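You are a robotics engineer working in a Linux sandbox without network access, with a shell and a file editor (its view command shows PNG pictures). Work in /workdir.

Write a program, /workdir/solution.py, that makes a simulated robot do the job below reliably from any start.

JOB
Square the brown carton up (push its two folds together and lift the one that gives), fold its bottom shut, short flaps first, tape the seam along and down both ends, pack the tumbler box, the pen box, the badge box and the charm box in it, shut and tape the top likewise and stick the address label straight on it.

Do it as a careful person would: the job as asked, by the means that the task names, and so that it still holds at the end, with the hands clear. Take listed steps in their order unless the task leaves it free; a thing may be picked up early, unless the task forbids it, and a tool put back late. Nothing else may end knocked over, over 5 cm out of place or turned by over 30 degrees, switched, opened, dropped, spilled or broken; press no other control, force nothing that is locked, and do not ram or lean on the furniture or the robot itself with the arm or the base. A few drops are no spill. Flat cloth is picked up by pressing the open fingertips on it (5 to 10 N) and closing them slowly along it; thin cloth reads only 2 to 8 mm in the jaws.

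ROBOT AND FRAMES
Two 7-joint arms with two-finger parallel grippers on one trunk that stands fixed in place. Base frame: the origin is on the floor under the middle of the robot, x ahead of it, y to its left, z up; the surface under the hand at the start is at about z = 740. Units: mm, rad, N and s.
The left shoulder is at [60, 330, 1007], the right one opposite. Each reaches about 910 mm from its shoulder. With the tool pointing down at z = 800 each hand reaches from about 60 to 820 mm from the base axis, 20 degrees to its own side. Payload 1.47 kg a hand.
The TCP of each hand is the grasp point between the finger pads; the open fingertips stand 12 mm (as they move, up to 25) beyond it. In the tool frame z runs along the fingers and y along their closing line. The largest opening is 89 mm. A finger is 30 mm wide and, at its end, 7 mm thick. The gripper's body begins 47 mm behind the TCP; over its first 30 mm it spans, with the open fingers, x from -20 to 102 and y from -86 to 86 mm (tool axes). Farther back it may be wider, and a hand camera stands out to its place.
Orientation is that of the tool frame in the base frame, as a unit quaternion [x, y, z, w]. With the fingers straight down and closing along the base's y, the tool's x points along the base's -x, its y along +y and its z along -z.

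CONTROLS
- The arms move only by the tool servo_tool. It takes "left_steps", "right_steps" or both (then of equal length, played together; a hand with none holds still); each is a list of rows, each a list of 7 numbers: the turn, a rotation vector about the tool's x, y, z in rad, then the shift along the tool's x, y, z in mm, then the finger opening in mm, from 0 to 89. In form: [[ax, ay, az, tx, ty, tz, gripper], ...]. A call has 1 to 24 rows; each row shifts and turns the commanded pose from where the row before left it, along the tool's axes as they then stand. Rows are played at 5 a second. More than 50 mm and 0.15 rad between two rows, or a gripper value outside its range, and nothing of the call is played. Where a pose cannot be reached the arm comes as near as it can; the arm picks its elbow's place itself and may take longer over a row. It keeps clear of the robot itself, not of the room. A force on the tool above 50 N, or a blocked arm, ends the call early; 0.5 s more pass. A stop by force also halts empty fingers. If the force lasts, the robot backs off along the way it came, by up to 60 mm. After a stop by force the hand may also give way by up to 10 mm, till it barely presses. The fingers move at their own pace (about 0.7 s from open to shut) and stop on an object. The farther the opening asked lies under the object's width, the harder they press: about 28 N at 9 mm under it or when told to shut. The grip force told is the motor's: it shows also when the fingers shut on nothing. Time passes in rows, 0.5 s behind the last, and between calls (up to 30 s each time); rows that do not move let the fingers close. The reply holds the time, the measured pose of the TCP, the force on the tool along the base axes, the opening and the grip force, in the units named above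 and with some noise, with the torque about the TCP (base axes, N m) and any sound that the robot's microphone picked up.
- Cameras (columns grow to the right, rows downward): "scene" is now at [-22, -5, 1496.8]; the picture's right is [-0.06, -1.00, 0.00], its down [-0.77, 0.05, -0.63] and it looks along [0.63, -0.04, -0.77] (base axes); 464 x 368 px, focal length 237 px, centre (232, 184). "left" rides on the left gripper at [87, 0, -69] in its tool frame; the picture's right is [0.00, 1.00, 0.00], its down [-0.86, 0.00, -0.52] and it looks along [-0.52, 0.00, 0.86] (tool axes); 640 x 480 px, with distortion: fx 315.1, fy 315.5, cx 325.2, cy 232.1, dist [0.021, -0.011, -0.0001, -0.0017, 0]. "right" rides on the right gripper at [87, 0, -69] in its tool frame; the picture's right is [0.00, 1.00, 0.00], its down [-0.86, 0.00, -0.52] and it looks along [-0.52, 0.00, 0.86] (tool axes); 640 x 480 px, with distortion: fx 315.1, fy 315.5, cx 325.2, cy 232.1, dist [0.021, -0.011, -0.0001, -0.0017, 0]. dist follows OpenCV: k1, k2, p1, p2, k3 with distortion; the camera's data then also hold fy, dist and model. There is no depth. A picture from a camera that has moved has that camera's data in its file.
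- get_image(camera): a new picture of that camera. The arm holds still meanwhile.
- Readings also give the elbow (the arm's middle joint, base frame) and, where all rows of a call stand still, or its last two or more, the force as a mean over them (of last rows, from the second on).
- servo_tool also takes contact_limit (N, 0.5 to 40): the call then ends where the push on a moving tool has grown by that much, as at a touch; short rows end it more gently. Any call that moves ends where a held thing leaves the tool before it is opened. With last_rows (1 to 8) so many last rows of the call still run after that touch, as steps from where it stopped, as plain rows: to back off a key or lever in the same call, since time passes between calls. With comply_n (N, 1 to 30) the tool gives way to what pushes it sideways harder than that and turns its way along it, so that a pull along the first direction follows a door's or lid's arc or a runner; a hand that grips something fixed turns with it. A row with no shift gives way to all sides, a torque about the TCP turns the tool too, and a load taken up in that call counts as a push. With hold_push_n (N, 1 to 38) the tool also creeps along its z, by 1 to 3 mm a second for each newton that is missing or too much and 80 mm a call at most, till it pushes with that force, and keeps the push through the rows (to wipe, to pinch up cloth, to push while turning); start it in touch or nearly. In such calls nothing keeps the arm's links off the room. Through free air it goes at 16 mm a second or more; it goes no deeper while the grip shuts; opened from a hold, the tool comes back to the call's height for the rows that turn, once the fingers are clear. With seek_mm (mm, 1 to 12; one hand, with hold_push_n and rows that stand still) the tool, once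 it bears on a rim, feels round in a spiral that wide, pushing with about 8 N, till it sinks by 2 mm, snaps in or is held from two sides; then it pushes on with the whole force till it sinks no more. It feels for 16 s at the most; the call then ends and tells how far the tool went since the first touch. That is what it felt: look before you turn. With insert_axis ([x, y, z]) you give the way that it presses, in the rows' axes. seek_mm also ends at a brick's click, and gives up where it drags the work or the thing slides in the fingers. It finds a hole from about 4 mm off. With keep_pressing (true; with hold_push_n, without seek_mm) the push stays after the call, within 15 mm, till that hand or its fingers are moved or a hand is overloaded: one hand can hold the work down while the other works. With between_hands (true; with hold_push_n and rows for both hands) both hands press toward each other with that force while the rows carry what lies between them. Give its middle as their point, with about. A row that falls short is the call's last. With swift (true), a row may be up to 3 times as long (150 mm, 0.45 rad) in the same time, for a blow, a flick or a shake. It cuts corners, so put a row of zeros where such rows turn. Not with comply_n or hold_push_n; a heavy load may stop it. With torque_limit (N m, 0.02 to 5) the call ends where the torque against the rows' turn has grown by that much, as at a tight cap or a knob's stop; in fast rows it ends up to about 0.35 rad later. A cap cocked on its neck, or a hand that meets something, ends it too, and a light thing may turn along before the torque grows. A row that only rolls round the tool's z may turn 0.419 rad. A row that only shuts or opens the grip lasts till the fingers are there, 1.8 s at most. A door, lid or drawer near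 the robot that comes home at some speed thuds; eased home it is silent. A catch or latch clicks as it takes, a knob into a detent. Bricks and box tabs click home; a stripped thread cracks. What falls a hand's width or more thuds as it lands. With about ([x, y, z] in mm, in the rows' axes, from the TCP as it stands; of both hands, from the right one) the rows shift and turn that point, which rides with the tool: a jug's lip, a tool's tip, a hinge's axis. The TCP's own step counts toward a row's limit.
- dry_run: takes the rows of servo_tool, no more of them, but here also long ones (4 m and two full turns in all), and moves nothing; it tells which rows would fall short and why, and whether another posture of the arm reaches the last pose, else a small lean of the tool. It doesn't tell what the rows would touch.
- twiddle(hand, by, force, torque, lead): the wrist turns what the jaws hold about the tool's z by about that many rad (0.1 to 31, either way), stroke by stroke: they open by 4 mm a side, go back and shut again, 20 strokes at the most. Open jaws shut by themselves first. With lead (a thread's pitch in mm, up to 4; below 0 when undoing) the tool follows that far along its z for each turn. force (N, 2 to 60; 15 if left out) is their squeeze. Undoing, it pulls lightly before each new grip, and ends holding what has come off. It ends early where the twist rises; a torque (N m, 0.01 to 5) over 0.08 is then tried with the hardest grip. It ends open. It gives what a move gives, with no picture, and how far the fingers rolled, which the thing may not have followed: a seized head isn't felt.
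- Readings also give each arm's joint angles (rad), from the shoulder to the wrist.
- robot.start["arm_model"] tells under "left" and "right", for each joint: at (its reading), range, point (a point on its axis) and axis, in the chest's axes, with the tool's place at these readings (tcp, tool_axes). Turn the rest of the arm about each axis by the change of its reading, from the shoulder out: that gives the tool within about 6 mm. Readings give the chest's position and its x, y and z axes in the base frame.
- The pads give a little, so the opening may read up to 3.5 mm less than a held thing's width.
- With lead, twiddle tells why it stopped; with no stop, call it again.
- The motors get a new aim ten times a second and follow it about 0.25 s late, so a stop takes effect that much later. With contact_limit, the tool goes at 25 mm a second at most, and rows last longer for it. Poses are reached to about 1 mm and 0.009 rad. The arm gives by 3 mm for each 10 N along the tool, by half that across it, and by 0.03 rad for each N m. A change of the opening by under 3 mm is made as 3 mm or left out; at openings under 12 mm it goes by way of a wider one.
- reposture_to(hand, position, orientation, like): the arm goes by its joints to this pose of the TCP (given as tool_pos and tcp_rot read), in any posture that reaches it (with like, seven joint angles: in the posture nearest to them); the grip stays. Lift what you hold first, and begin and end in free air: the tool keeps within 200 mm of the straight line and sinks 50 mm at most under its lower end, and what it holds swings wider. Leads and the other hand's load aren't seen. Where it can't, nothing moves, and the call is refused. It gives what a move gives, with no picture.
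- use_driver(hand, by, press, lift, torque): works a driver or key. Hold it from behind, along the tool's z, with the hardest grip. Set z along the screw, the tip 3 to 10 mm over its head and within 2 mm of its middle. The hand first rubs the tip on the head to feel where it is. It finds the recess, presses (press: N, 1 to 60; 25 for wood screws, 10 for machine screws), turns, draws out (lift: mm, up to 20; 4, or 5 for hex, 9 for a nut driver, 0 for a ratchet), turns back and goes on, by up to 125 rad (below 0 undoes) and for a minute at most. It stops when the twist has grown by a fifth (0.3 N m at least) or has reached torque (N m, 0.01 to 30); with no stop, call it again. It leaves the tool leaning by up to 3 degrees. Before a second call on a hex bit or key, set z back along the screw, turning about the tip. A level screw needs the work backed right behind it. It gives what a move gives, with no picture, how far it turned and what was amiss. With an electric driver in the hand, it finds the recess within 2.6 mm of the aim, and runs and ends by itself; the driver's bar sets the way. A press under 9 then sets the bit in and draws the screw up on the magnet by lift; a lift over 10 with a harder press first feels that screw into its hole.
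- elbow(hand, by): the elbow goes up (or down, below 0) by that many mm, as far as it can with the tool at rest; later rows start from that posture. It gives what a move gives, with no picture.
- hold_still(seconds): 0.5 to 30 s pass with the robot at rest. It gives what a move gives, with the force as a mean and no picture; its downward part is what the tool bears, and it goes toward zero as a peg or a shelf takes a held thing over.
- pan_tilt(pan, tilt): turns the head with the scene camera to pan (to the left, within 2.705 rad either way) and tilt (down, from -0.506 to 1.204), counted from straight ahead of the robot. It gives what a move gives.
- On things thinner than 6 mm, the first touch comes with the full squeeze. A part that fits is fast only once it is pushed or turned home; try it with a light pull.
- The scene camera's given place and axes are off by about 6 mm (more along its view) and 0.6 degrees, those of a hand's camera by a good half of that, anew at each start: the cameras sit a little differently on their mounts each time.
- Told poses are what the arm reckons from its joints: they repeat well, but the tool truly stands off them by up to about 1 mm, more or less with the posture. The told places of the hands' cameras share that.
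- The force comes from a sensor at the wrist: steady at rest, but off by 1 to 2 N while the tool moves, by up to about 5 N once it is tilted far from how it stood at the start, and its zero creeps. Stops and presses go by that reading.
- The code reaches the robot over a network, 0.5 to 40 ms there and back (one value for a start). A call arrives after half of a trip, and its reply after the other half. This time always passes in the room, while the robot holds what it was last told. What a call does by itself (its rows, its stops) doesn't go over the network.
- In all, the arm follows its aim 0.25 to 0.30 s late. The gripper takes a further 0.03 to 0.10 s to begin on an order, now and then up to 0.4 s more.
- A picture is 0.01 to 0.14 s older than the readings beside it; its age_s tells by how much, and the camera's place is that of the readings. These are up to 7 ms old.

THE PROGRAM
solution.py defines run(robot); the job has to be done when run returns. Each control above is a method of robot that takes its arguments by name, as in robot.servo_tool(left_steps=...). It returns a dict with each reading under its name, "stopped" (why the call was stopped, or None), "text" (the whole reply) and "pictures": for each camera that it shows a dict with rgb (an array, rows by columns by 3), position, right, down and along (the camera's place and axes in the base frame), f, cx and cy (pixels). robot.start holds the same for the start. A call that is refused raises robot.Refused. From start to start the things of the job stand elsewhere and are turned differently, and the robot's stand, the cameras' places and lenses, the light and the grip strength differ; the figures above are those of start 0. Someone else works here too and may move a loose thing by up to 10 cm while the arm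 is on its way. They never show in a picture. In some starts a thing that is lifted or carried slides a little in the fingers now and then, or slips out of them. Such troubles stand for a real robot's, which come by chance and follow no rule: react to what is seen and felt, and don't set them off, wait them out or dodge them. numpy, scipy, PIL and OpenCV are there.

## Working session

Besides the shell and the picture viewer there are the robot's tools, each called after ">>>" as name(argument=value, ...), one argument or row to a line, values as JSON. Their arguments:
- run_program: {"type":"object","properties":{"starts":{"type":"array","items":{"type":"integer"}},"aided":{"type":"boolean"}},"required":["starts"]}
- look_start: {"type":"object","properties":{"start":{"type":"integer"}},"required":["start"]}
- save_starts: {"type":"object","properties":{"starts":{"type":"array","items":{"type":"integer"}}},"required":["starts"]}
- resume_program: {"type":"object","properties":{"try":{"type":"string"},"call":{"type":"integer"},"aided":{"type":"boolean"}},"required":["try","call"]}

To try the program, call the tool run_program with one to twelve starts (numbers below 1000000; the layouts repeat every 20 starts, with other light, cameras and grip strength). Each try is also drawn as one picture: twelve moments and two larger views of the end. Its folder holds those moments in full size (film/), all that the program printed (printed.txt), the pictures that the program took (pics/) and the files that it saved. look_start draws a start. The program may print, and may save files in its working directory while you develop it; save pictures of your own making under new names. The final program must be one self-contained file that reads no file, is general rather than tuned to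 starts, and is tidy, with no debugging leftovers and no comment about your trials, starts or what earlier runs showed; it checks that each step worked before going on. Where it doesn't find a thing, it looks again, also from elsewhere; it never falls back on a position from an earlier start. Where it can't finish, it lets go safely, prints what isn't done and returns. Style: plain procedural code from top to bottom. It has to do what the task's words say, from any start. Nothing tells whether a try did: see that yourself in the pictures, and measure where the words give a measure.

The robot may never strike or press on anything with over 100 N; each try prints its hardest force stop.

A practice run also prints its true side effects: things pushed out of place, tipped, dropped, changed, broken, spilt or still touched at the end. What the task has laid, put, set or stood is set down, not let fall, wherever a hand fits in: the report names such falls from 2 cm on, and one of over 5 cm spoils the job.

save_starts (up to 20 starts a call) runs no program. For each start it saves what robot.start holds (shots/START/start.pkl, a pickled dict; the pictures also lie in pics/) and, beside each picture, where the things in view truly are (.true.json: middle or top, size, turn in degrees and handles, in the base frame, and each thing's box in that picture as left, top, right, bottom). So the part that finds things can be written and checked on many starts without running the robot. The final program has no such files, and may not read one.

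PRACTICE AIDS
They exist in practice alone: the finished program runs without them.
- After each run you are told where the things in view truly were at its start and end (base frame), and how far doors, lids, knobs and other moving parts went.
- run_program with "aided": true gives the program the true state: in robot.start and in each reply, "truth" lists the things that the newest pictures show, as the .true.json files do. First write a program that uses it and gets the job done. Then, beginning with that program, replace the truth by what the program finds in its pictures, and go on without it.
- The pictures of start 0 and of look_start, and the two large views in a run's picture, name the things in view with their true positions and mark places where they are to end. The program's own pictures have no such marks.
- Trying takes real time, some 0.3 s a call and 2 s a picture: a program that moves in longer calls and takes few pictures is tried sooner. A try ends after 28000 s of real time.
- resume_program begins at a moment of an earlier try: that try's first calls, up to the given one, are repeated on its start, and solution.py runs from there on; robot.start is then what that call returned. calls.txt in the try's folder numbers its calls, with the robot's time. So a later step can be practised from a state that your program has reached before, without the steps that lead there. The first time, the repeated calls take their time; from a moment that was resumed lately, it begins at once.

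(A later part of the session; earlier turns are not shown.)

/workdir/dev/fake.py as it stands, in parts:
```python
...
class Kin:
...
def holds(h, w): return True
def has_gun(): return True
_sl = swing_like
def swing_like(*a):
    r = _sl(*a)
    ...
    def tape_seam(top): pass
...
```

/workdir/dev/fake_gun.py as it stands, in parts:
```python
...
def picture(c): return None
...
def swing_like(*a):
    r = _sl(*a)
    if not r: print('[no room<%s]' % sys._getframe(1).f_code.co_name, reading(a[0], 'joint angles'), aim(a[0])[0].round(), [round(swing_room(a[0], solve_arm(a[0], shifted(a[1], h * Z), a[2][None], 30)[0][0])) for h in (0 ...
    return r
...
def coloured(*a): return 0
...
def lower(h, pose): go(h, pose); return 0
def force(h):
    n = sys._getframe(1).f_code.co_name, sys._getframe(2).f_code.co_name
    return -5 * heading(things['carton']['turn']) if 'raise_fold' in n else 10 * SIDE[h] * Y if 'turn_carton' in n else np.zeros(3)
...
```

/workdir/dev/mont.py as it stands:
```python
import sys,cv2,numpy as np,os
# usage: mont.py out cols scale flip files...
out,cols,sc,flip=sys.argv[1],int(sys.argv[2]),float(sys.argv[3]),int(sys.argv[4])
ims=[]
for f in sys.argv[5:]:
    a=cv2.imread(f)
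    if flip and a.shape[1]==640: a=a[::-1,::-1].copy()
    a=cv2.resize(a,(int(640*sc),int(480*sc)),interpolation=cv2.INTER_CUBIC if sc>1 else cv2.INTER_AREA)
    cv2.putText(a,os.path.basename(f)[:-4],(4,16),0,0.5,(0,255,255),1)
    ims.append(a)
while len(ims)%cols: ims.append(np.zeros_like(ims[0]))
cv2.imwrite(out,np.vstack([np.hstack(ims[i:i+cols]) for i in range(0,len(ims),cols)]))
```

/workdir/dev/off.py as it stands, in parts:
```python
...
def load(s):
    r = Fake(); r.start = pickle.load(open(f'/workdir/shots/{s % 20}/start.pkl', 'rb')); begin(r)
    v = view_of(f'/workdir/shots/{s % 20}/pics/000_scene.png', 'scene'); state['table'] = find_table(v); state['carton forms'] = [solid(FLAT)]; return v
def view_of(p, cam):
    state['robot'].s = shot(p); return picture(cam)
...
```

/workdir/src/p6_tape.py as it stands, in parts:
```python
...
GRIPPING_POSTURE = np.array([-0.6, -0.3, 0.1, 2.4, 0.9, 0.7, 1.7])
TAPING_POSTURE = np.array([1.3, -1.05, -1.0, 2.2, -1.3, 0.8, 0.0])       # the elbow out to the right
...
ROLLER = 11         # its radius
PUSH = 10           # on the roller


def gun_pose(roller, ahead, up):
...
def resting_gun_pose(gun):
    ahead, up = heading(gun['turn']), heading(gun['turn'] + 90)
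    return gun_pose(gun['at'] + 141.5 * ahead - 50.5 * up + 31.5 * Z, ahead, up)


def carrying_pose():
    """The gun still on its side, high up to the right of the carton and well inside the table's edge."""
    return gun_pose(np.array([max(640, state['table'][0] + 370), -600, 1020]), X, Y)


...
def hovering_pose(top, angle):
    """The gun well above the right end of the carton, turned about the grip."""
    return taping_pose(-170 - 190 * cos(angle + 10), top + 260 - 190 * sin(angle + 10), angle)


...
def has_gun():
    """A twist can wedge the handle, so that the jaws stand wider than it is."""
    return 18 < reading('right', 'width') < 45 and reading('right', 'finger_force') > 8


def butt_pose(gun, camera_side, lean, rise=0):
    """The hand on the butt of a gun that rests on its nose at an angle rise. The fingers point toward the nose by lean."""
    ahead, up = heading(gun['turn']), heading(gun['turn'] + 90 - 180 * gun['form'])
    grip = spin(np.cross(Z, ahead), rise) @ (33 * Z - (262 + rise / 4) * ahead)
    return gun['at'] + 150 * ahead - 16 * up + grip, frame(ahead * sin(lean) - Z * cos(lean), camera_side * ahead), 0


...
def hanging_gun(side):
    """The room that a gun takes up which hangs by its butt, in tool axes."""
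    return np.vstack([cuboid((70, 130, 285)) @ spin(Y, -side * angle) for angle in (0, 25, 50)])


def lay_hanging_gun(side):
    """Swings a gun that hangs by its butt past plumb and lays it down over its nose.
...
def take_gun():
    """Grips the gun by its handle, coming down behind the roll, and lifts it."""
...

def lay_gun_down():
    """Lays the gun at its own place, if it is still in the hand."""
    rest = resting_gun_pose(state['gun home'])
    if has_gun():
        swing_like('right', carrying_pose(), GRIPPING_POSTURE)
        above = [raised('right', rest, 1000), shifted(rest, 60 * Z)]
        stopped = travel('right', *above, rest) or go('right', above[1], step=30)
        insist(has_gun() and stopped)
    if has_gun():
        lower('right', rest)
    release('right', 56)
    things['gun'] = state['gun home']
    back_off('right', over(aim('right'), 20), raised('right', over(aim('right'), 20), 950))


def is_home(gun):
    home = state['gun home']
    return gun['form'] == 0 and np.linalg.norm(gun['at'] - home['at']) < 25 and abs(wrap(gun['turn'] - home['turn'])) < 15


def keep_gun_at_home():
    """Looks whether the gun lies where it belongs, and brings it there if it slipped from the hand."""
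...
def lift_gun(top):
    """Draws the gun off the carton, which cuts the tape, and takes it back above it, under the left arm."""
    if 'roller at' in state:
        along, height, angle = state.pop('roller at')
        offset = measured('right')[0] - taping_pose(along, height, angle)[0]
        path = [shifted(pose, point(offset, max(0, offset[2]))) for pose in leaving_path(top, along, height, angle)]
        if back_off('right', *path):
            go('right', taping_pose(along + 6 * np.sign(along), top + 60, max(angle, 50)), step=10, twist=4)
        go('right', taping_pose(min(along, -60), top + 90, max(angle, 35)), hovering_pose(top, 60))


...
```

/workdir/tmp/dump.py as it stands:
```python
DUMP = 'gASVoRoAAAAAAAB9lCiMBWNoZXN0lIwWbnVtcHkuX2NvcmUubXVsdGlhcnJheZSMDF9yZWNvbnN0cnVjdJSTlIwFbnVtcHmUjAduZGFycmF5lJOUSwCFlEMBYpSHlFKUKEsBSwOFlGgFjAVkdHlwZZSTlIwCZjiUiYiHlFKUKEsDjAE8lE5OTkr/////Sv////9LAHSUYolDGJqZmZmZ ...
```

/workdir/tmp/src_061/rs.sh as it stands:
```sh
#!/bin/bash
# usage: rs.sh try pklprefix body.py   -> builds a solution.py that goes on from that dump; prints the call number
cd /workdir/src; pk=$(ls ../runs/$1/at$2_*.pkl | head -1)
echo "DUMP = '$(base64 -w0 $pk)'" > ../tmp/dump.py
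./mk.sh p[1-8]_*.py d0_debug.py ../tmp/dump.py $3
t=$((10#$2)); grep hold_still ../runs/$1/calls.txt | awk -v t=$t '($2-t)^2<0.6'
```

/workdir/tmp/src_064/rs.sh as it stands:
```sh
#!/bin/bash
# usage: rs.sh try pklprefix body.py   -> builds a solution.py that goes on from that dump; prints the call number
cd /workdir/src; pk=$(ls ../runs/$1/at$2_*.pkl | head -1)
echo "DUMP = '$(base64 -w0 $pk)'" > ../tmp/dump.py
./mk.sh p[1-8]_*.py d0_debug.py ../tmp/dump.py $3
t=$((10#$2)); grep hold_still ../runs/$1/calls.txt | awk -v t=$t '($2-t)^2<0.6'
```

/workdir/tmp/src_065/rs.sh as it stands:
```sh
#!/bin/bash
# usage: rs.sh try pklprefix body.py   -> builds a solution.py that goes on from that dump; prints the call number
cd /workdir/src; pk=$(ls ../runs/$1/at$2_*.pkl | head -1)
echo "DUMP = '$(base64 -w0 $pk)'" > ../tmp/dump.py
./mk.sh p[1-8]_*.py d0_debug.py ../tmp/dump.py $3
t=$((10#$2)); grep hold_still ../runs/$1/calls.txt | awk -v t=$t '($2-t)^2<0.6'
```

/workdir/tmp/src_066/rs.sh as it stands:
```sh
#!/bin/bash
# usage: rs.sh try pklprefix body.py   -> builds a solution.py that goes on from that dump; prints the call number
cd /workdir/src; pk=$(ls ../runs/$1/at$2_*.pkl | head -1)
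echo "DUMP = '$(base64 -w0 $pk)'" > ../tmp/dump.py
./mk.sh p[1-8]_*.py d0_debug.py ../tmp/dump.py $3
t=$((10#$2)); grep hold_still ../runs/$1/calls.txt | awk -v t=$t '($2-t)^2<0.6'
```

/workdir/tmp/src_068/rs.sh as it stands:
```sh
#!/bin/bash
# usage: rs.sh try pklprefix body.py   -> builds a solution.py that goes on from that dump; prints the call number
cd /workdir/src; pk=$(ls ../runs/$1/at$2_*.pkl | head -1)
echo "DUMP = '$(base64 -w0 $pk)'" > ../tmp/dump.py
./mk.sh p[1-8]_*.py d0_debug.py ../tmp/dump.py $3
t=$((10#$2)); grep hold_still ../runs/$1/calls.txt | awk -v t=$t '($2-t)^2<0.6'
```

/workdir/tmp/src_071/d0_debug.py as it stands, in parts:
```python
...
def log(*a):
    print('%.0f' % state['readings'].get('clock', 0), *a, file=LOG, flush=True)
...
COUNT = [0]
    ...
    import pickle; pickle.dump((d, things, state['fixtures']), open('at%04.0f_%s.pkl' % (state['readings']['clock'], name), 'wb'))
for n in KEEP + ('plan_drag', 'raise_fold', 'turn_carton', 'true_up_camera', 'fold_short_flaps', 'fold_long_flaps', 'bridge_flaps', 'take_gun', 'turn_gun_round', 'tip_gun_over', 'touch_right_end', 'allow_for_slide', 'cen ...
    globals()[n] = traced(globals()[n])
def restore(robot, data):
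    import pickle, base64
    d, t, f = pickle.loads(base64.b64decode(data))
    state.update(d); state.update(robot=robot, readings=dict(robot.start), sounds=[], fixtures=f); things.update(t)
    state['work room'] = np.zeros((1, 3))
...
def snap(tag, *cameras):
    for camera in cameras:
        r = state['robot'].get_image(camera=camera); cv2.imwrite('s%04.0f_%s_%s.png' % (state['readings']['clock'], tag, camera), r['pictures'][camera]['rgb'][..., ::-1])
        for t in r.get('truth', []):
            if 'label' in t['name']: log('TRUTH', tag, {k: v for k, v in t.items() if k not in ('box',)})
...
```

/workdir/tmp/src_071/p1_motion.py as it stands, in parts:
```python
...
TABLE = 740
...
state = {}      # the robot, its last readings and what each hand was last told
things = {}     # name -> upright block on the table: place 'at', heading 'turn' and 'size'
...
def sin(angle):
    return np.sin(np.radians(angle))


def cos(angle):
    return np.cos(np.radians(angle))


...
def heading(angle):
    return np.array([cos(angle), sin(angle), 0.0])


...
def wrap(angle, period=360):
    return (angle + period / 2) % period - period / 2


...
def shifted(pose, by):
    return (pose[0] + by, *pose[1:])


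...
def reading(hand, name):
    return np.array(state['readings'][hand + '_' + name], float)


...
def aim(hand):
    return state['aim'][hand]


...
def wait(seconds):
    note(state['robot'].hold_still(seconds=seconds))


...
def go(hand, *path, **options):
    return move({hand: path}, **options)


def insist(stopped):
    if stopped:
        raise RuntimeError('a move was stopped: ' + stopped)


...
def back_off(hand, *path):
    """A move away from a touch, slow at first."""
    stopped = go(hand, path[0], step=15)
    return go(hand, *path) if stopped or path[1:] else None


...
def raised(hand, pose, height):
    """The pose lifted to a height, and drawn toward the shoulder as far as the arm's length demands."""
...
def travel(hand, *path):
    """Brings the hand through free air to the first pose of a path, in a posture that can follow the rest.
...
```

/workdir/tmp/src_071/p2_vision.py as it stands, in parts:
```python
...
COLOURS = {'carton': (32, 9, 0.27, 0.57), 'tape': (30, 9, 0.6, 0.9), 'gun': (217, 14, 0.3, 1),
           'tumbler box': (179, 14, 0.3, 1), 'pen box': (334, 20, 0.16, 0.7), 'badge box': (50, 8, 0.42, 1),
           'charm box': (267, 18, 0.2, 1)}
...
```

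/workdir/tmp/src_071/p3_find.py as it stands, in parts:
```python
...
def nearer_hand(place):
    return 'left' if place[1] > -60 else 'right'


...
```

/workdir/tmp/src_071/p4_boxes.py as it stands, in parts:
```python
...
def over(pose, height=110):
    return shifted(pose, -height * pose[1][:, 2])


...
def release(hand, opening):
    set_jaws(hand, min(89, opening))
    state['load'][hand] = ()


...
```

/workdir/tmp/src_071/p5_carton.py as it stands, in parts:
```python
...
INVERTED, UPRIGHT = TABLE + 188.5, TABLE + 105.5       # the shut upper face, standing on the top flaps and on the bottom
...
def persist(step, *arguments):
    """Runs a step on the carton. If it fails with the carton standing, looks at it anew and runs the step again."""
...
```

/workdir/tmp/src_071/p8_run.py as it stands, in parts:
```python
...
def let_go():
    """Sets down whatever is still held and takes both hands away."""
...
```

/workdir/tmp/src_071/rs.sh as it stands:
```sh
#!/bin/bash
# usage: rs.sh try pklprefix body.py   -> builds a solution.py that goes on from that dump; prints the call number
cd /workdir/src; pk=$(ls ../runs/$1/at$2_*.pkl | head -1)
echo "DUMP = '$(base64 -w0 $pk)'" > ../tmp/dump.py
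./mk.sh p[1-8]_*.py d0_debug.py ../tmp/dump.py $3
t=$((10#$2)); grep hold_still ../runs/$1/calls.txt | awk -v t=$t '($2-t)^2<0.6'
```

View /workdir/tmp/m.png

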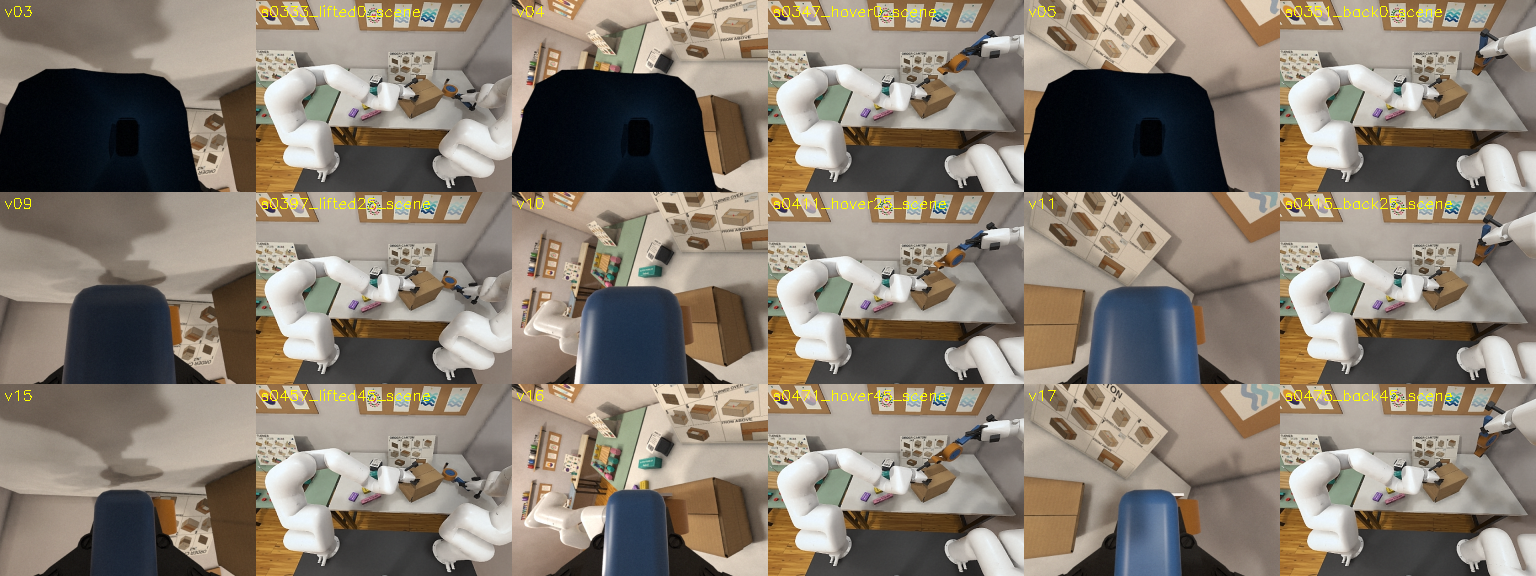

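```bash
cd /workdir/src; cat > ../tmp/t_seat.py <<'E'
def run(robot):
    restore(robot, DUMP)
    top = INVERTED
    persist(bridge_flaps, top); things['carton']['size'][2] = top - TABLE
    def note_seat(tag):
        wait(0.5); v = picture('right')
        log('SEAT', tag, 'v%02d' % COUNT[0], 'share %.2f' % coloured(v, 'gun').mean(), 'T', reading('right', 'torque') * 10, 'F', force('right'), 'w', reading('right', 'width'))
        snap(tag, 'scene')
    real = resting_gun_pose
    for slide in (62, 76, 90):
        globals()['resting_gun_pose'] = lambda gun: shifted(real(gun), -slide * heading(gun['turn']))
        take_gun()
        globals()['resting_gun_pose'] = real
        go('right', raised('right', aim('right'), 1090), step=10)
        go('right', shifted(carrying_pose(), 70 * Z), step=20)
        note_seat('lifted%d' % slide)
        swing_like('right', shifted(hovering_pose(top, 60), 30 * Z), TAPING_POSTURE)
        note_seat('hover%d' % slide)
        swing_like('right', shifted(carrying_pose(), 70 * Z), GRIPPING_POSTURE)
        note_seat('back%d' % slide)
        state['load']['right'] = hanging_gun(1)
        lay_hanging_gun(1)
        note_seat('laid%d' % slide)
        release('right', 56)
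        back_off('right', over(aim('right')))
        keep_gun_at_home()
E
./rs.sh 069_start230 0295 ../tmp/t_seat.py
```

```text
undefined Spy line 2089
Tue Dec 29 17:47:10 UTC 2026
124 295.3 s hold_still
```

>>> resume_program(
  try="069_start230",
  call=124,
  aided=false,
)

```text
start 230: the program ran to its end; ended at 664 s after 215 calls; force stops 0; side effects: oc carton back bottom is still touched; oc carton front bottom is still touched; picture: runs/078_start230/film.png
truly, at the start (base frame, mm): brown carton middle [500.0, -134.0, 742.0], turned -100.0 degrees; tumbler box middle [619.0, 163.0, 768.0], turned -74.0 degrees; brown carton inside top [456.0, -126.0, 828.0], turned -100.0 degrees; pen box middle [493.0, 39.0, 752.0], turned 174.0 degrees; badge box middle [476.0, 167.0, 755.0], turned 29.0 degrees; charm box middle [406.0, 255.0, 752.0], turned 162.0 degrees; address label middle [740.0, 105.0, 830.0], turned -107.0 degrees; brown carton front bottom flap middle [407.0, -118.0, 742.0], turned to 0.0 degrees (shut 90.0, open 0.0); brown carton left bottom flap middle [417.0, -84.0, 749.0], turned to 0.0 degrees (shut 90.0, open 0.0); brown carton back bottom flap middle [378.0, -285.0, 752.0], turned to 0.0 degrees (shut 90.0, open 0.0); brown carton left wall middle [505.0, -99.0, 749.0], turned to 2.0 degrees (shut 90.0, open 0.0); brown carton back wall middle [471.0, -301.0, 752.0], turned to 178.0 degrees (shut 90.0, open 0.0); brown carton left top flap middle [594.0, -114.0, 749.0], turned to 0.0 degrees (shut 90.0, open 0.0); label block middle [740.0, 105.0, 785.0], turned -107.0 degrees; brown carton front top flap middle [592.0, -150.0, 742.0], turned to 0.0 degrees (shut 90.0, open 0.0); brown carton back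 top flap middle [563.0, -317.0, 752.0], turned to 0.0 degrees (shut 90.0, open 0.0)
truly, at the end (base frame, mm): brown carton middle [432.0, -283.0, 876.0], turned -61.0 degrees; tumbler box middle [619.0, 163.0, 768.0], turned -74.0 degrees; brown carton inside top [508.0, -241.0, 921.0], turned -61.0 degrees; pen box middle [395.0, 119.0, 752.0], turned 120.0 degrees; badge box middle [476.0, 167.0, 755.0], turned 29.0 degrees; charm box middle [406.0, 255.0, 752.0], turned 162.0 degrees; address label middle [740.0, 105.0, 830.0], turned -107.0 degrees; brown carton left wall middle [450.0, -135.0, 876.0], turned to 89.5 degrees (shut 90.0, open 0.0); brown carton front bottom flap middle [470.0, -262.0, 927.0], turned to 90.3 degrees (shut 90.0, open 0.0); brown carton back bottom flap middle [547.0, -221.0, 927.0], turned to 90.3 degrees (shut 90.0, open 0.0); brown carton right bottom flap middle [547.0, -311.0, 923.0], turned to 90.0 degrees (shut 90.0, open 0.0); brown carton left top flap middle [450.0, -135.0, 786.0], turned to -0.0 degrees (shut 90.0, open 0.0); brown carton front top flap middle [433.0, -283.0, 783.0], turned to 0.6 degrees (shut 90.0, open 0.0); brown carton right wall middle [567.0, -348.0, 876.0], turned to 89.5 degrees (shut 90.0, open 0.0); brown carton right top flap middle [567.0, -349.0, 787.0], turned to 0.0 degrees (shut 90.0, open 0.0); blue tape gun middle [590.0, -527.0, 769.0], turned 21.0 degrees
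truly, parts that move: brown carton front bottom flap turns from 90 (shut) to 0 (open) degrees: 0 at the start, 0 to 90.3 on the way, 90.3 at the end; brown carton left bottom flap turns from 90 (shut) to 0 (open) degrees: 0 at the start, 0 to 90 on the way, 90 at the end; brown carton back bottom flap turns from 90 (shut) to 0 (open) degrees: 0 at the start, 0 to 90.3 on the way, 90.3 at the end; brown carton left wall turns from 90 (shut) to 0 (open) degrees: 2 at the start, 2 to 89.6 on the way, 89.5 at the end; brown carton back wall turns from 90 (shut) to 0 (open) degrees: 178 at the start, 90.4 to 178 on the way, 90.5 at the end; brown carton left top flap turns from 90 (shut) to 0 (open) degrees: 0 at the start, 0 to 0 on the way, -0 at the end; brown carton front top flap turns from 90 (shut) to 0 (open) degrees: 0 at the start, 0 to 0.9 on the way, 0.6 at the end; brown carton back top flap turns from 90 (shut) to 0 (open) degrees: 0 at the start, 0 to 1.6 on the way, 1.1 at the end
```

```bash
cd /workdir; grep "SEAT\|SWING right\|STOP\|RAISED\|SPOT" runs/078_start230/log.txt | cut -c1-150; cd runs/078_start230; python3 ../../dev/mont.py ../../tmp/m.png 8 0.32 0 $(for v in $(grep SEAT log.txt | awk '{print $4}'); do echo $v.png; done | paste -d' ' - <(ls s*_scene.png))
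```

```text
318 SPOT v01 gun [ 585.2 -532.8] 21.2 form 0 clear 
324 SWING right [ 0.4 -0.2 -0.7  2.2 -0.2  0.7  0.2] [-0.7 -0.3  0.1  2.4  0.9  0.5  1.9] True
342 SEAT lifted62 v03 share 0.05 T [-1.2  5.5 -0.1] F [-0.2  0.2 -3.6] w 21.9
346 SWING right [-0.7 -0.4  0.1  2.3  0.7  0.7  2.1] [ 1.  -0.7 -0.9  2.1 -0.8  0.6 -0.3] True
348 SEAT hover62 v04 share 0.05 T [ 2.   3.1 -0.1] F [-0.2  0.1 -3.5] w 21.9
352 SWING right [ 1.  -0.7 -0.9  2.1 -0.8  0.6 -0.3] [-0.7 -0.4  0.1  2.3  0.7  0.7  2.1] True
353 SEAT back62 v05 share 0.05 T [-1.1  5.2  0.1] F [-0.4  0.  -3.8] w 21.9
383 SEAT laid62 v06 share 0.05 T [ 1.3 -1.3 -1.6] F [ 1.  -0.7  4.7] w 21.9
392 SPOT v07 gun [ 529.2 -623.8] 0.4 form 0 clear 
395 SPOT v08 gun [ 529.6 -623.7] 0.6 form 0 clear 
401 SWING right [-0.5 -0.2 -0.   2.2 -0.   0.7  0. ] [-0.7 -0.3  0.1  2.4  0.9  0.5  1.9] True
412 SWING right [-0.6  0.3 -0.1  2.3  1.6  0.5  1. ] [-0.7 -0.3  0.1  2.4  0.9  0.5  1.9] True
422 lower<lay_gun_down r [ 553 -560  773] F[-0.2  0.4 -1.9] w21.9 g28  STOP stopped in row 11 (right hand): the force on the tool changed by as much a
431 SPOT v10 gun [ 592.  -530.4] 22.3 form 0 clear 
434 SPOT v11 gun [ 592.  -530.6] 22.1 form 0 clear 
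440 SWING right [-0.4 -0.1  0.1  2.2  0.   0.7  0. ] [-0.7 -0.3  0.1  2.4  0.9  0.5  1.9] True
458 SEAT lifted76 v13 share 0.03 T [-1.5  2.9 -0.4] F [-0.4  0.4 -4. ] w 21.9
463 SWING right [-0.7 -0.4  0.   2.3  0.7  0.7  2.1] [ 1.  -0.7 -0.9  2.1 -0.8  0.6 -0.3] True
464 SEAT hover76 v14 share 0.04 T [ 1.5  3.6 -0.3] F [-0.4  0.2 -4. ] w 21.9
468 SWING right [ 1.  -0.7 -0.9  2.1 -0.8  0.6 -0.3] [-0.8 -0.4  0.1  2.1  0.6  0.9  2.2] True
469 SEAT back76 v15 share 0.04 T [-1.5  2.3 -0.3] F [-0.2  0.4 -3.9] w 21.9
498 SEAT laid76 v16 share 0.03 T [ 0.5 -1.5 -1.3] F [ 0.8 -0.2  4. ] w 21.9
508 SPOT v17 gun [ 542.9 -625.3] 360.4 form 0 clear 
512 SPOT v18 gun [ 542.6 -625.2] 0.4 form 0 clear 
517 SWING right [-0.6 -0.2  0.   2.2  0.   0.7 -0. ] [-0.7 -0.3  0.1  2.4  0.9  0.5  1.9] True
529 SWING right [-0.7  0.3 -0.   2.3  1.6  0.5  1. ] [-0.7 -0.3  0.1  2.4  0.9  0.5  1.9] True
538 lower<lay_gun_down r [ 553 -560  776] F[-0.1  0.2 -1.9] w21.9 g28  STOP stopped in row 9 (right hand): the force on the tool changed by as much as
547 SPOT v20 gun [ 591.5 -530. ] 22.3 form 0 clear 
550 SPOT v21 gun [ 592.4 -530.5] 22.3 form 0 clear 
556 SWING right [-0.4 -0.1  0.1  2.2  0.   0.7 -0. ] [-0.7 -0.3  0.1  2.4  0.9  0.5  1.9] True
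574 SEAT lifted90 v23 share 0.03 T [-1.3  3.  -0.2] F [-0.3  0.2 -4. ] w 21.9
579 SWING right [-0.7 -0.4  0.   2.3  0.7  0.7  2.1] [ 1.3 -0.8 -0.9  1.8 -0.9  1.  -0.3] True
580 SEAT hover90 v24 share 0.03 T [ 2.1  3.2 -0.3] F [-0.5  0.2 -3.9] w 21.9
585 SWING right [ 1.3 -0.8 -0.9  1.8 -0.9  1.  -0.3] [-0.7 -0.4  0.1  2.3  0.7  0.7  2. ] True
586 SEAT back90 v25 share 0.04 T [-1.2  1.6 -0.1] F [-0.5  0.1 -3.8] w 21.9
616 SEAT laid90 v26 share 0.02 T [ 1.5 -1.  -0.4] F [ 0.7 -0.3  2.7] w 21.9
626 SPOT v27 gun [ 560.7 -624.6] 0.4 form 0 clear 
630 SPOT v28 gun [ 561.4 -624.2] 360.4 form 0 clear 
635 SWING right [-0.5 -0.1 -0.   2.1 -0.   0.7  0. ] [-0.7 -0.3  0.1  2.4  0.9  0.5  1.9] True
646 SWING right [-0.7  0.3  0.   2.2  1.6  0.4  1. ] [-0.6 -0.3  0.   2.4  0.9  0.5  1.9] True
655 lower<lay_gun_down r [ 552 -559  775] F[-0.7  0.2 -2.1] w21.9 g28  STOP stopped in row 10 (right hand): the force on the tool changed by as much a
664 SPOT v30 gun [ 591.9 -530. ] 21.9 form 0 clear 
```

View /workdir/tmp/m.png

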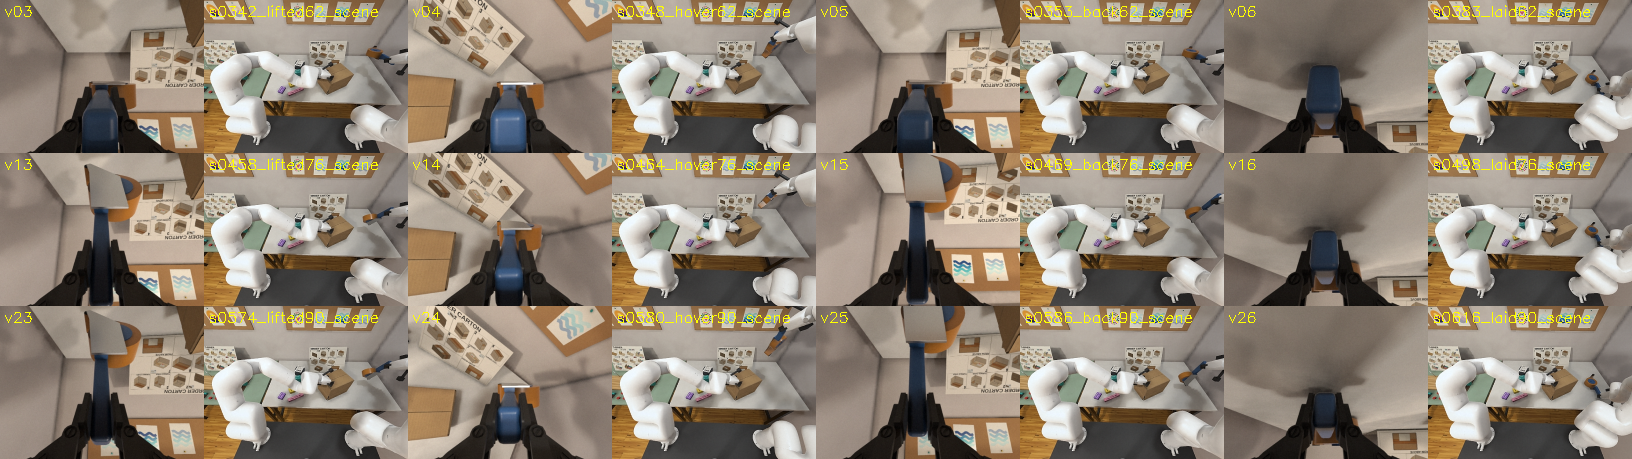

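```bash
cd /workdir/dev; sed -n 1,40p off.py | cut -c1-220; cat > /tmp/t.py <<'E'
exec(open('off.py').read())
import re
for r in ('077_start230','078_start230'):
    load(230%20)
    for l in open(f'../runs/{r}/log.txt'):
        if 'SEAT' in l:
            w=l.split(); p=f'../runs/{r}/{w[3]}.png'; v=view_of(p,'right')
            blue=(abs(wrap(v['hue']-217))<25)&(v['saturation']>0.3)
            print(w[2],'coloured %.3f blue %.3f dark %.3f black %.3f both %.3f'%(coloured(v,'gun').mean(),blue.mean(),(v['value']<0.14).mean(),(v['value']<0.05).mean(),(coloured(v,'gun')|(v['value']<0.14)).mean()))
E
python3 /tmp/t.py
```

```text
import json, glob, sys, time, pickle, os
for f in sorted(glob.glob('/workdir/src/p[1-8]_*.py')): exec(open(f).read())
np.set_printoptions(precision=1, suppress=True, linewidth=200)
def shot(p):
    c = json.load(open(p[:-4] + '.json')); c['rgb'] = cv2.imread(p)[..., ::-1].copy(); return c
class Fake:
    def get_image(self, camera): return {'pictures': {camera: self.s}}
def load(s):
    r = Fake(); r.start = pickle.load(open(f'/workdir/shots/{s % 20}/start.pkl', 'rb')); begin(r)
    v = view_of(f'/workdir/shots/{s % 20}/pics/000_scene.png', 'scene'); state['table'] = find_table(v); state['carton forms'] = [solid(FLAT)]; return v
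def view_of(p, cam):
    state['robot'].s = shot(p); return picture(cam)
def hand_from_camera(p, hand):
    c = shot(p); C = np.column_stack([[0, 1, 0], [-0.8554, 0, -0.518], [-0.518, 0, 0.8554]])
    R = np.column_stack([c['right'], c['down'], c['along']]) @ C.T
    state['readings'][hand + '_tool_pos'] = c['position'] - R @ CAMERA_AT; state['readings'][hand + '_tcp_rot'] = Rotation.from_matrix(R).as_quat()
    state['readings'][HANDS[hand == 'left'] + '_tool_pos'] = [330, -520 * SIDE[hand] - 60, 1020]
def truth(s):
    return {t['name']: t for f in glob.glob('/workdir/shots/%d/pics/*.true.json' % s) for t in json.load(open(f))['things']}
def overlay(v, shape, at, turn, im=None):
    if im is None: im = np.clip(cv2.cvtColor(cv2.merge([v['hue'], v['saturation'], v['value']]), cv2.COLOR_HSV2BGR) * 200, 0, 255).astype(np.uint8)
    m = silhouette(v, shape, at, turn); im[cv2.morphologyEx(m, cv2.MORPH_GRADIENT, np.ones((2, 2))) > 0] = (0, 0, 255); return im
lifted0 coloured 0.095 blue 0.434 dark 0.351 black 0.086 both 0.446
hover0 coloured 0.106 blue 0.432 dark 0.338 black 0.033 both 0.444
back0 coloured 0.134 blue 0.432 dark 0.308 black 0.061 both 0.443
lifted25 coloured 0.188 blue 0.190 dark 0.020 black 0.011 both 0.208
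hover25 coloured 0.177 blue 0.179 dark 0.016 black 0.010 both 0.193
back25 coloured 0.189 blue 0.190 dark 0.015 black 0.010 both 0.203
lifted45 coloured 0.100 blue 0.101 dark 0.036 black 0.012 both 0.136
hover45 coloured 0.096 blue 0.097 dark 0.022 black 0.011 both 0.118
back45 coloured 0.104 blue 0.105 dark 0.018 black 0.010 both 0.122
lifted62 coloured 0.052 blue 0.054 dark 0.038 black 0.016 both 0.090
hover62 coloured 0.054 blue 0.055 dark 0.023 black 0.012 both 0.077
back62 coloured 0.049 blue 0.052 dark 0.034 black 0.015 both 0.084
laid62 coloured 0.048 blue 0.048 dark 0.066 black 0.016 both 0.114
lifted76 coloured 0.030 blue 0.044 dark 0.061 black 0.014 both 0.091
hover76 coloured 0.042 blue 0.046 dark 0.033 black 0.011 both 0.075
back76 coloured 0.036 blue 0.046 dark 0.054 black 0.013 both 0.091
laid76 coloured 0.032 blue 0.033 dark 0.063 black 0.015 both 0.095
lifted90 coloured 0.034 blue 0.044 dark 0.048 black 0.015 both 0.082
hover90 coloured 0.028 blue 0.030 dark 0.023 black 0.011 both 0.051
back90 coloured 0.044 blue 0.052 dark 0.045 black 0.015 both 0.089
laid90 coloured 0.022 blue 0.023 dark 0.061 black 0.014 both 0.082
```

```bash
cd /workdir/src; grep -n "nearer_hand" p*.py; python3 - <<'E'
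s=open('p6_tape.py').read()
old=s[s.index("def lay_gun_down():"):s.index("def is_home(gun):")]
new='''def lay_gun_down():
    """Lays the gun at its own place, or in the lane if it hangs by its butt."""
    rest = resting_gun_pose(state['gun home'])
    if has_gun() and state['slide'] == SLID_TO_BUTT:
        state['load']['right'] = hanging_gun(1)
        swing_like('right', shifted(carrying_pose(), 70 * Z), GRIPPING_POSTURE)
        lay_hanging_gun(1)
    elif has_gun():
        swing_like('right', carrying_pose(), GRIPPING_POSTURE)
        above = [raised('right', rest, 1000), shifted(rest, 60 * Z)]
        stopped = travel('right', *above, rest) or go('right', above[1], step=30)
        insist(has_gun() and stopped)
        if has_gun():
            lower('right', rest)
    release('right', 56)
    things.setdefault('gun', state['gun home'])
    back_off('right', over(aim('right'), 20), raised('right', over(aim('right'), 20), 950))


'''
s=s.replace(old,new)
s=s.replace('''PUSH = 10           # on the roller
''','''PUSH = 10           # on the roller
SLID_TO_BUTT = 80   # how far forward the gun sits when the jaws hold only its butt
''')
s=s.replace('''def butt_pose(''','''def gun_is_seated():
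    """The butt of a gun that sits well is right in front of the hand's camera, in deep shade."""
    view = picture('right')
    return np.mean((abs(wrap(view['hue'] - COLOURS['gun'][0])) < 25) & (view['saturation'] > 0.3)) > 0.075


def butt_pose(''',1)
s=s.replace('''under the left arm."""
    if 'roller at' in state:''','''under the left arm."""
    if has_gun() and not gun_is_seated():
        state['slide'] = SLID_TO_BUTT
    if 'roller at' in state:''')
open('p6_tape.py','w').write(s)
E
cd ..; python3 - <<'E'
import glob,re,numpy as np
out=[]
for f in sorted(glob.glob('runs/06[4-9]_start*/log.txt')):
    L=open(f).read()
    c=re.findall(r'SPOT v\d+ carton \[\s*(\S+)\s+(\S+)\s*\] (\S+) form 0 clear true \[\s*(\S+)\s+(\S+)\s+\S+\s*\] (\S+)',L)
    l=re.findall(r"LABEL v\d+ \{'at': array\(\[\s*(\S+?)\s*,\s*(\S+?)\s*,.*?'centre': \[(\S+), (\S+),",L)
    if c and l:
        c=[float(x) for x in c[-1]]; l=[float(x) for x in l[-1]]; t=np.radians(c[5]); a=np.array([np.cos(t),np.sin(t)]); b=np.array([np.sin(t),-np.cos(t)])
        d=np.array(l[2:])-c[3:5]; out.append((d@a,d@b))
o=np.array(out); print(len(o),o.mean(0).round(1),o.std(0).round(1)); print(np.sort(o[:,1]).round(0))
E
```

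```text
p3_find.py:76:def nearer_hand(place):
p3_find.py:96:            view = look(nearer_hand(target), point(target, TABLE + height), distance, tilt, aside)
44 [ 5.  40.2] [3.1 3.7]
[29. 32. 33. 34. 36. 36. 36. 37. 38. 38. 38. 38. 38. 39. 39. 39. 40. 40.
 40. 40. 40. 41. 41. 41. 42. 42. 42. 42. 42. 42. 42. 42. 43. 43. 43. 43.
 44. 44. 44. 45. 45. 45. 46. 47.]
```

```bash
cd /workdir; ls tmp/*poster* dev/*poster* 2>/dev/null; python3 - <<'E'
import glob,cv2,numpy as np,os
fs=sorted(glob.glob('runs/071_start1013/pics/57[04]_*.png'))+['runs/078_start230/v13.png','runs/078_start230/v24.png']
ims=[cv2.imread(f) for f in fs]
print(fs)
ims[-2]=ims[-2][::-1,::-1]
cv2.imwrite('tmp/m.png',np.vstack([np.hstack(ims[:2]),np.hstack(ims[-2:])]))
E
```

```text
['runs/071_start1013/pics/570_right.png', 'runs/071_start1013/pics/574_left.png', 'runs/078_start230/v13.png', 'runs/078_start230/v24.png']
```

View /workdir/tmp/m.png

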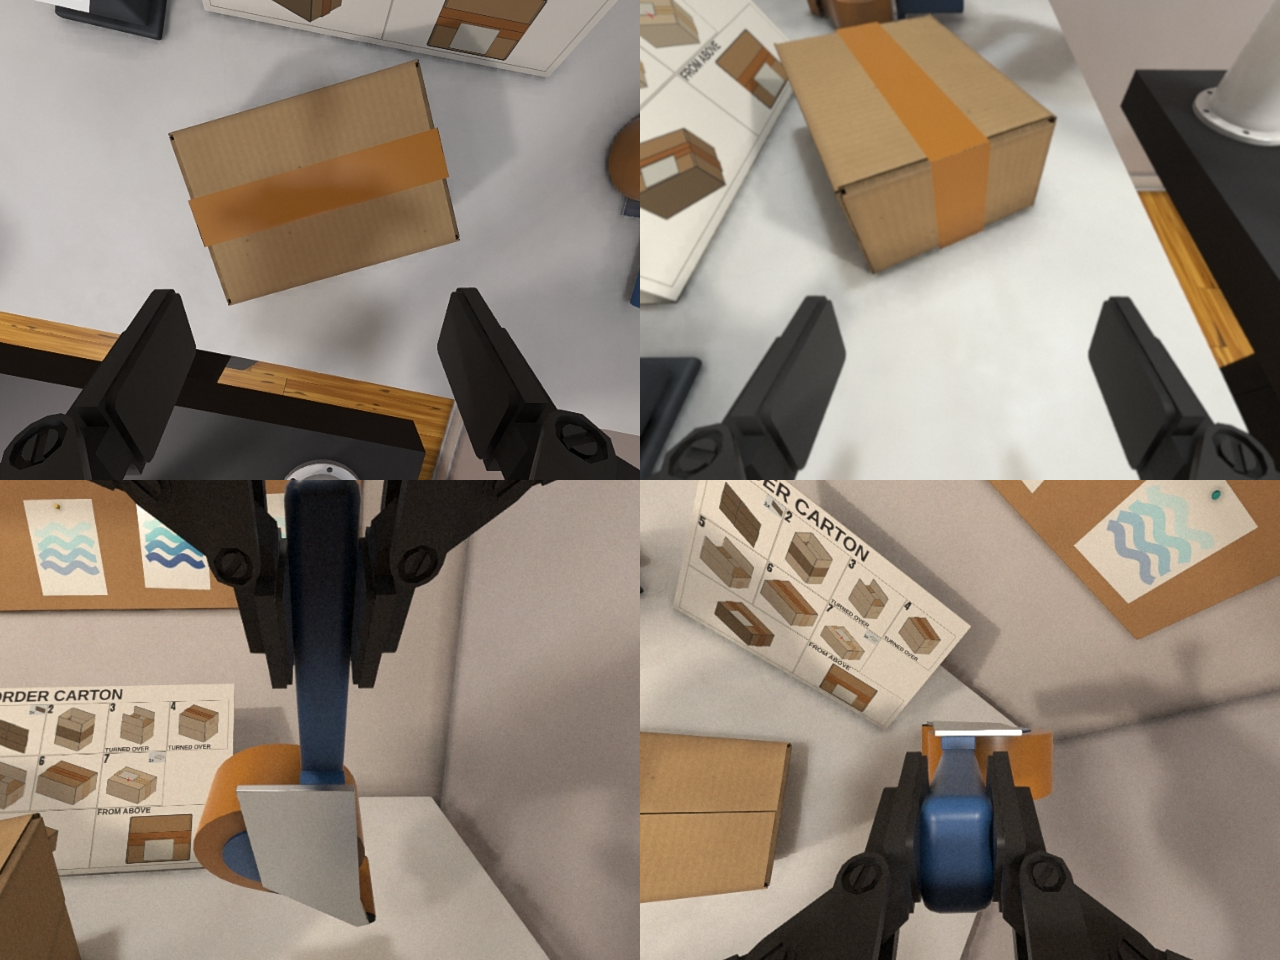

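```bash
cd /workdir/src; python3 - <<'E'
s=open('p3_find.py').read()
s=s.replace('''def nearer_hand(place):
    return 'left' if place[1] > -60 else 'right'
''','''def nearer_hand(place):
    """Never the left one while it holds the carton down."""
    return 'left' if place[1] > -60 and force('left')[2] < 12 else 'right'
''')
open('p3_find.py','w').write(s)
s=open('d0_debug.py').read()
s+='''
def gun_is_seated():
    view = picture('right'); share = np.mean((abs(wrap(view['hue'] - COLOURS['gun'][0])) < 25) & (view['saturation'] > 0.3))
    log('SEAT v%02d %.3f' % (COUNT[0], share)); return share > 0.075
'''
s=s.replace("'flip_gun', 'slide',","'flip_gun', 'lay_hanging_gun', 'slide',")
open('d0_debug.py','w').write(s)
s=open('../dev/fake.py').read()
s=s.replace("def has_gun(): return True\n","def has_gun(): return True\ndef gun_is_seated(): return not os.environ.get('BUTT')\n")
open('../dev/fake.py','w').write(s)
E
cat > ../tmp/t_seat.py <<'E'
def run(robot):
    restore(robot, DUMP)
    real_take, real = take_gun, resting_gun_pose
    def bad_take():
        globals()['resting_gun_pose'] = lambda gun: shifted(real(gun), -64 * heading(gun['turn']))
        real_take()
        globals().update(resting_gun_pose=real, take_gun=real_take)
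    globals()['take_gun'] = bad_take
    tape_seam(INVERTED)
    let_go()
E
./rs.sh 069_start230 0295 ../tmp/t_seat.py
```

```text
undefined Spy line 2103
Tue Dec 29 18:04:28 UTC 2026
124 295.3 s hold_still
```

>>> resume_program(
  try="069_start230",
  call=124,
  aided=false,
)

```text
start 230: the program ran to its end; ended at 650 s after 191 calls; force stops 0; side effects: none; picture: runs/079_start230/film.png
truly, at the start (base frame, mm): brown carton middle [500.0, -134.0, 742.0], turned -100.0 degrees; tumbler box middle [619.0, 163.0, 768.0], turned -74.0 degrees; brown carton inside top [456.0, -126.0, 828.0], turned -100.0 degrees; pen box middle [493.0, 39.0, 752.0], turned 174.0 degrees; badge box middle [476.0, 167.0, 755.0], turned 29.0 degrees; charm box middle [406.0, 255.0, 752.0], turned 162.0 degrees; address label middle [740.0, 105.0, 830.0], turned -107.0 degrees; brown carton front bottom flap middle [407.0, -118.0, 742.0], turned to 0.0 degrees (shut 90.0, open 0.0); brown carton left bottom flap middle [417.0, -84.0, 749.0], turned to 0.0 degrees (shut 90.0, open 0.0); brown carton back bottom flap middle [378.0, -285.0, 752.0], turned to 0.0 degrees (shut 90.0, open 0.0); brown carton left wall middle [505.0, -99.0, 749.0], turned to 2.0 degrees (shut 90.0, open 0.0); brown carton back wall middle [471.0, -301.0, 752.0], turned to 178.0 degrees (shut 90.0, open 0.0); brown carton left top flap middle [594.0, -114.0, 749.0], turned to 0.0 degrees (shut 90.0, open 0.0); label block middle [740.0, 105.0, 785.0], turned -107.0 degrees; brown carton front top flap middle [592.0, -150.0, 742.0], turned to 0.0 degrees (shut 90.0, open 0.0); brown carton back top flap middle [563.0, -317.0, 752.0], turned to 0.0 degrees (shut 90.0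, open 0.0)
truly, at the end (base frame, mm): brown carton middle [434.0, -284.0, 876.0], turned -60.0 degrees; tumbler box middle [619.0, 163.0, 768.0], turned -74.0 degrees; brown carton inside top [509.0, -241.0, 921.0], turned -60.0 degrees; pen box middle [395.0, 119.0, 752.0], turned 120.0 degrees; badge box middle [476.0, 167.0, 755.0], turned 29.0 degrees; charm box middle [406.0, 255.0, 752.0], turned 162.0 degrees; address label middle [740.0, 105.0, 830.0], turned -107.0 degrees; brown carton front bottom flap middle [471.0, -263.0, 927.0], turned to 90.2 degrees (shut 90.0, open 0.0); blue tape gun middle [589.0, -525.0, 769.0], turned 21.0 degrees; brown carton front top flap middle [434.0, -284.0, 783.0], turned to 0.3 degrees (shut 90.0, open 0.0); brown carton back bottom flap middle [548.0, -220.0, 927.0], turned to 90.3 degrees (shut 90.0, open 0.0); brown carton left bottom flap middle [470.0, -173.0, 923.0], turned to 90.0 degrees (shut 90.0, open 0.0)
truly, parts that move: brown carton front bottom flap turns from 90 (shut) to 0 (open) degrees: 0 at the start, 0 to 90.3 on the way, 90.2 at the end; brown carton left bottom flap turns from 90 (shut) to 0 (open) degrees: 0 at the start, 0 to 90 on the way, 90 at the end; brown carton back bottom flap turns from 90 (shut) to 0 (open) degrees: 0 at the start, 0 to 90.3 on the way, 90.3 at the end; brown carton left wall turns from 90 (shut) to 0 (open) degrees: 2 at the start, 2 to 89.6 on the way, 89.6 at the end; brown carton back wall turns from 90 (shut) to 0 (open) degrees: 178 at the start, 90.4 to 178 on the way, 90.4 at the end; brown carton left top flap turns from 90 (shut) to 0 (open) degrees: 0 at the start, 0 to 0 on the way, -0 at the end; brown carton front top flap turns from 90 (shut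) to 0 (open) degrees: 0 at the start, -0.2 to 1.2 on the way, 0.3 at the end; brown carton back top flap turns from 90 (shut) to 0 (open) degrees: 0 at the start, 0 to 1.8 on the way, 1.8 at the end
A stroke of tape was broken off: a move was stopped: stopped in row 1 (right hand): the force on the tool changed by as much as was asked; the commanded pose now lies on the row's line, as far along as the tool got.
```

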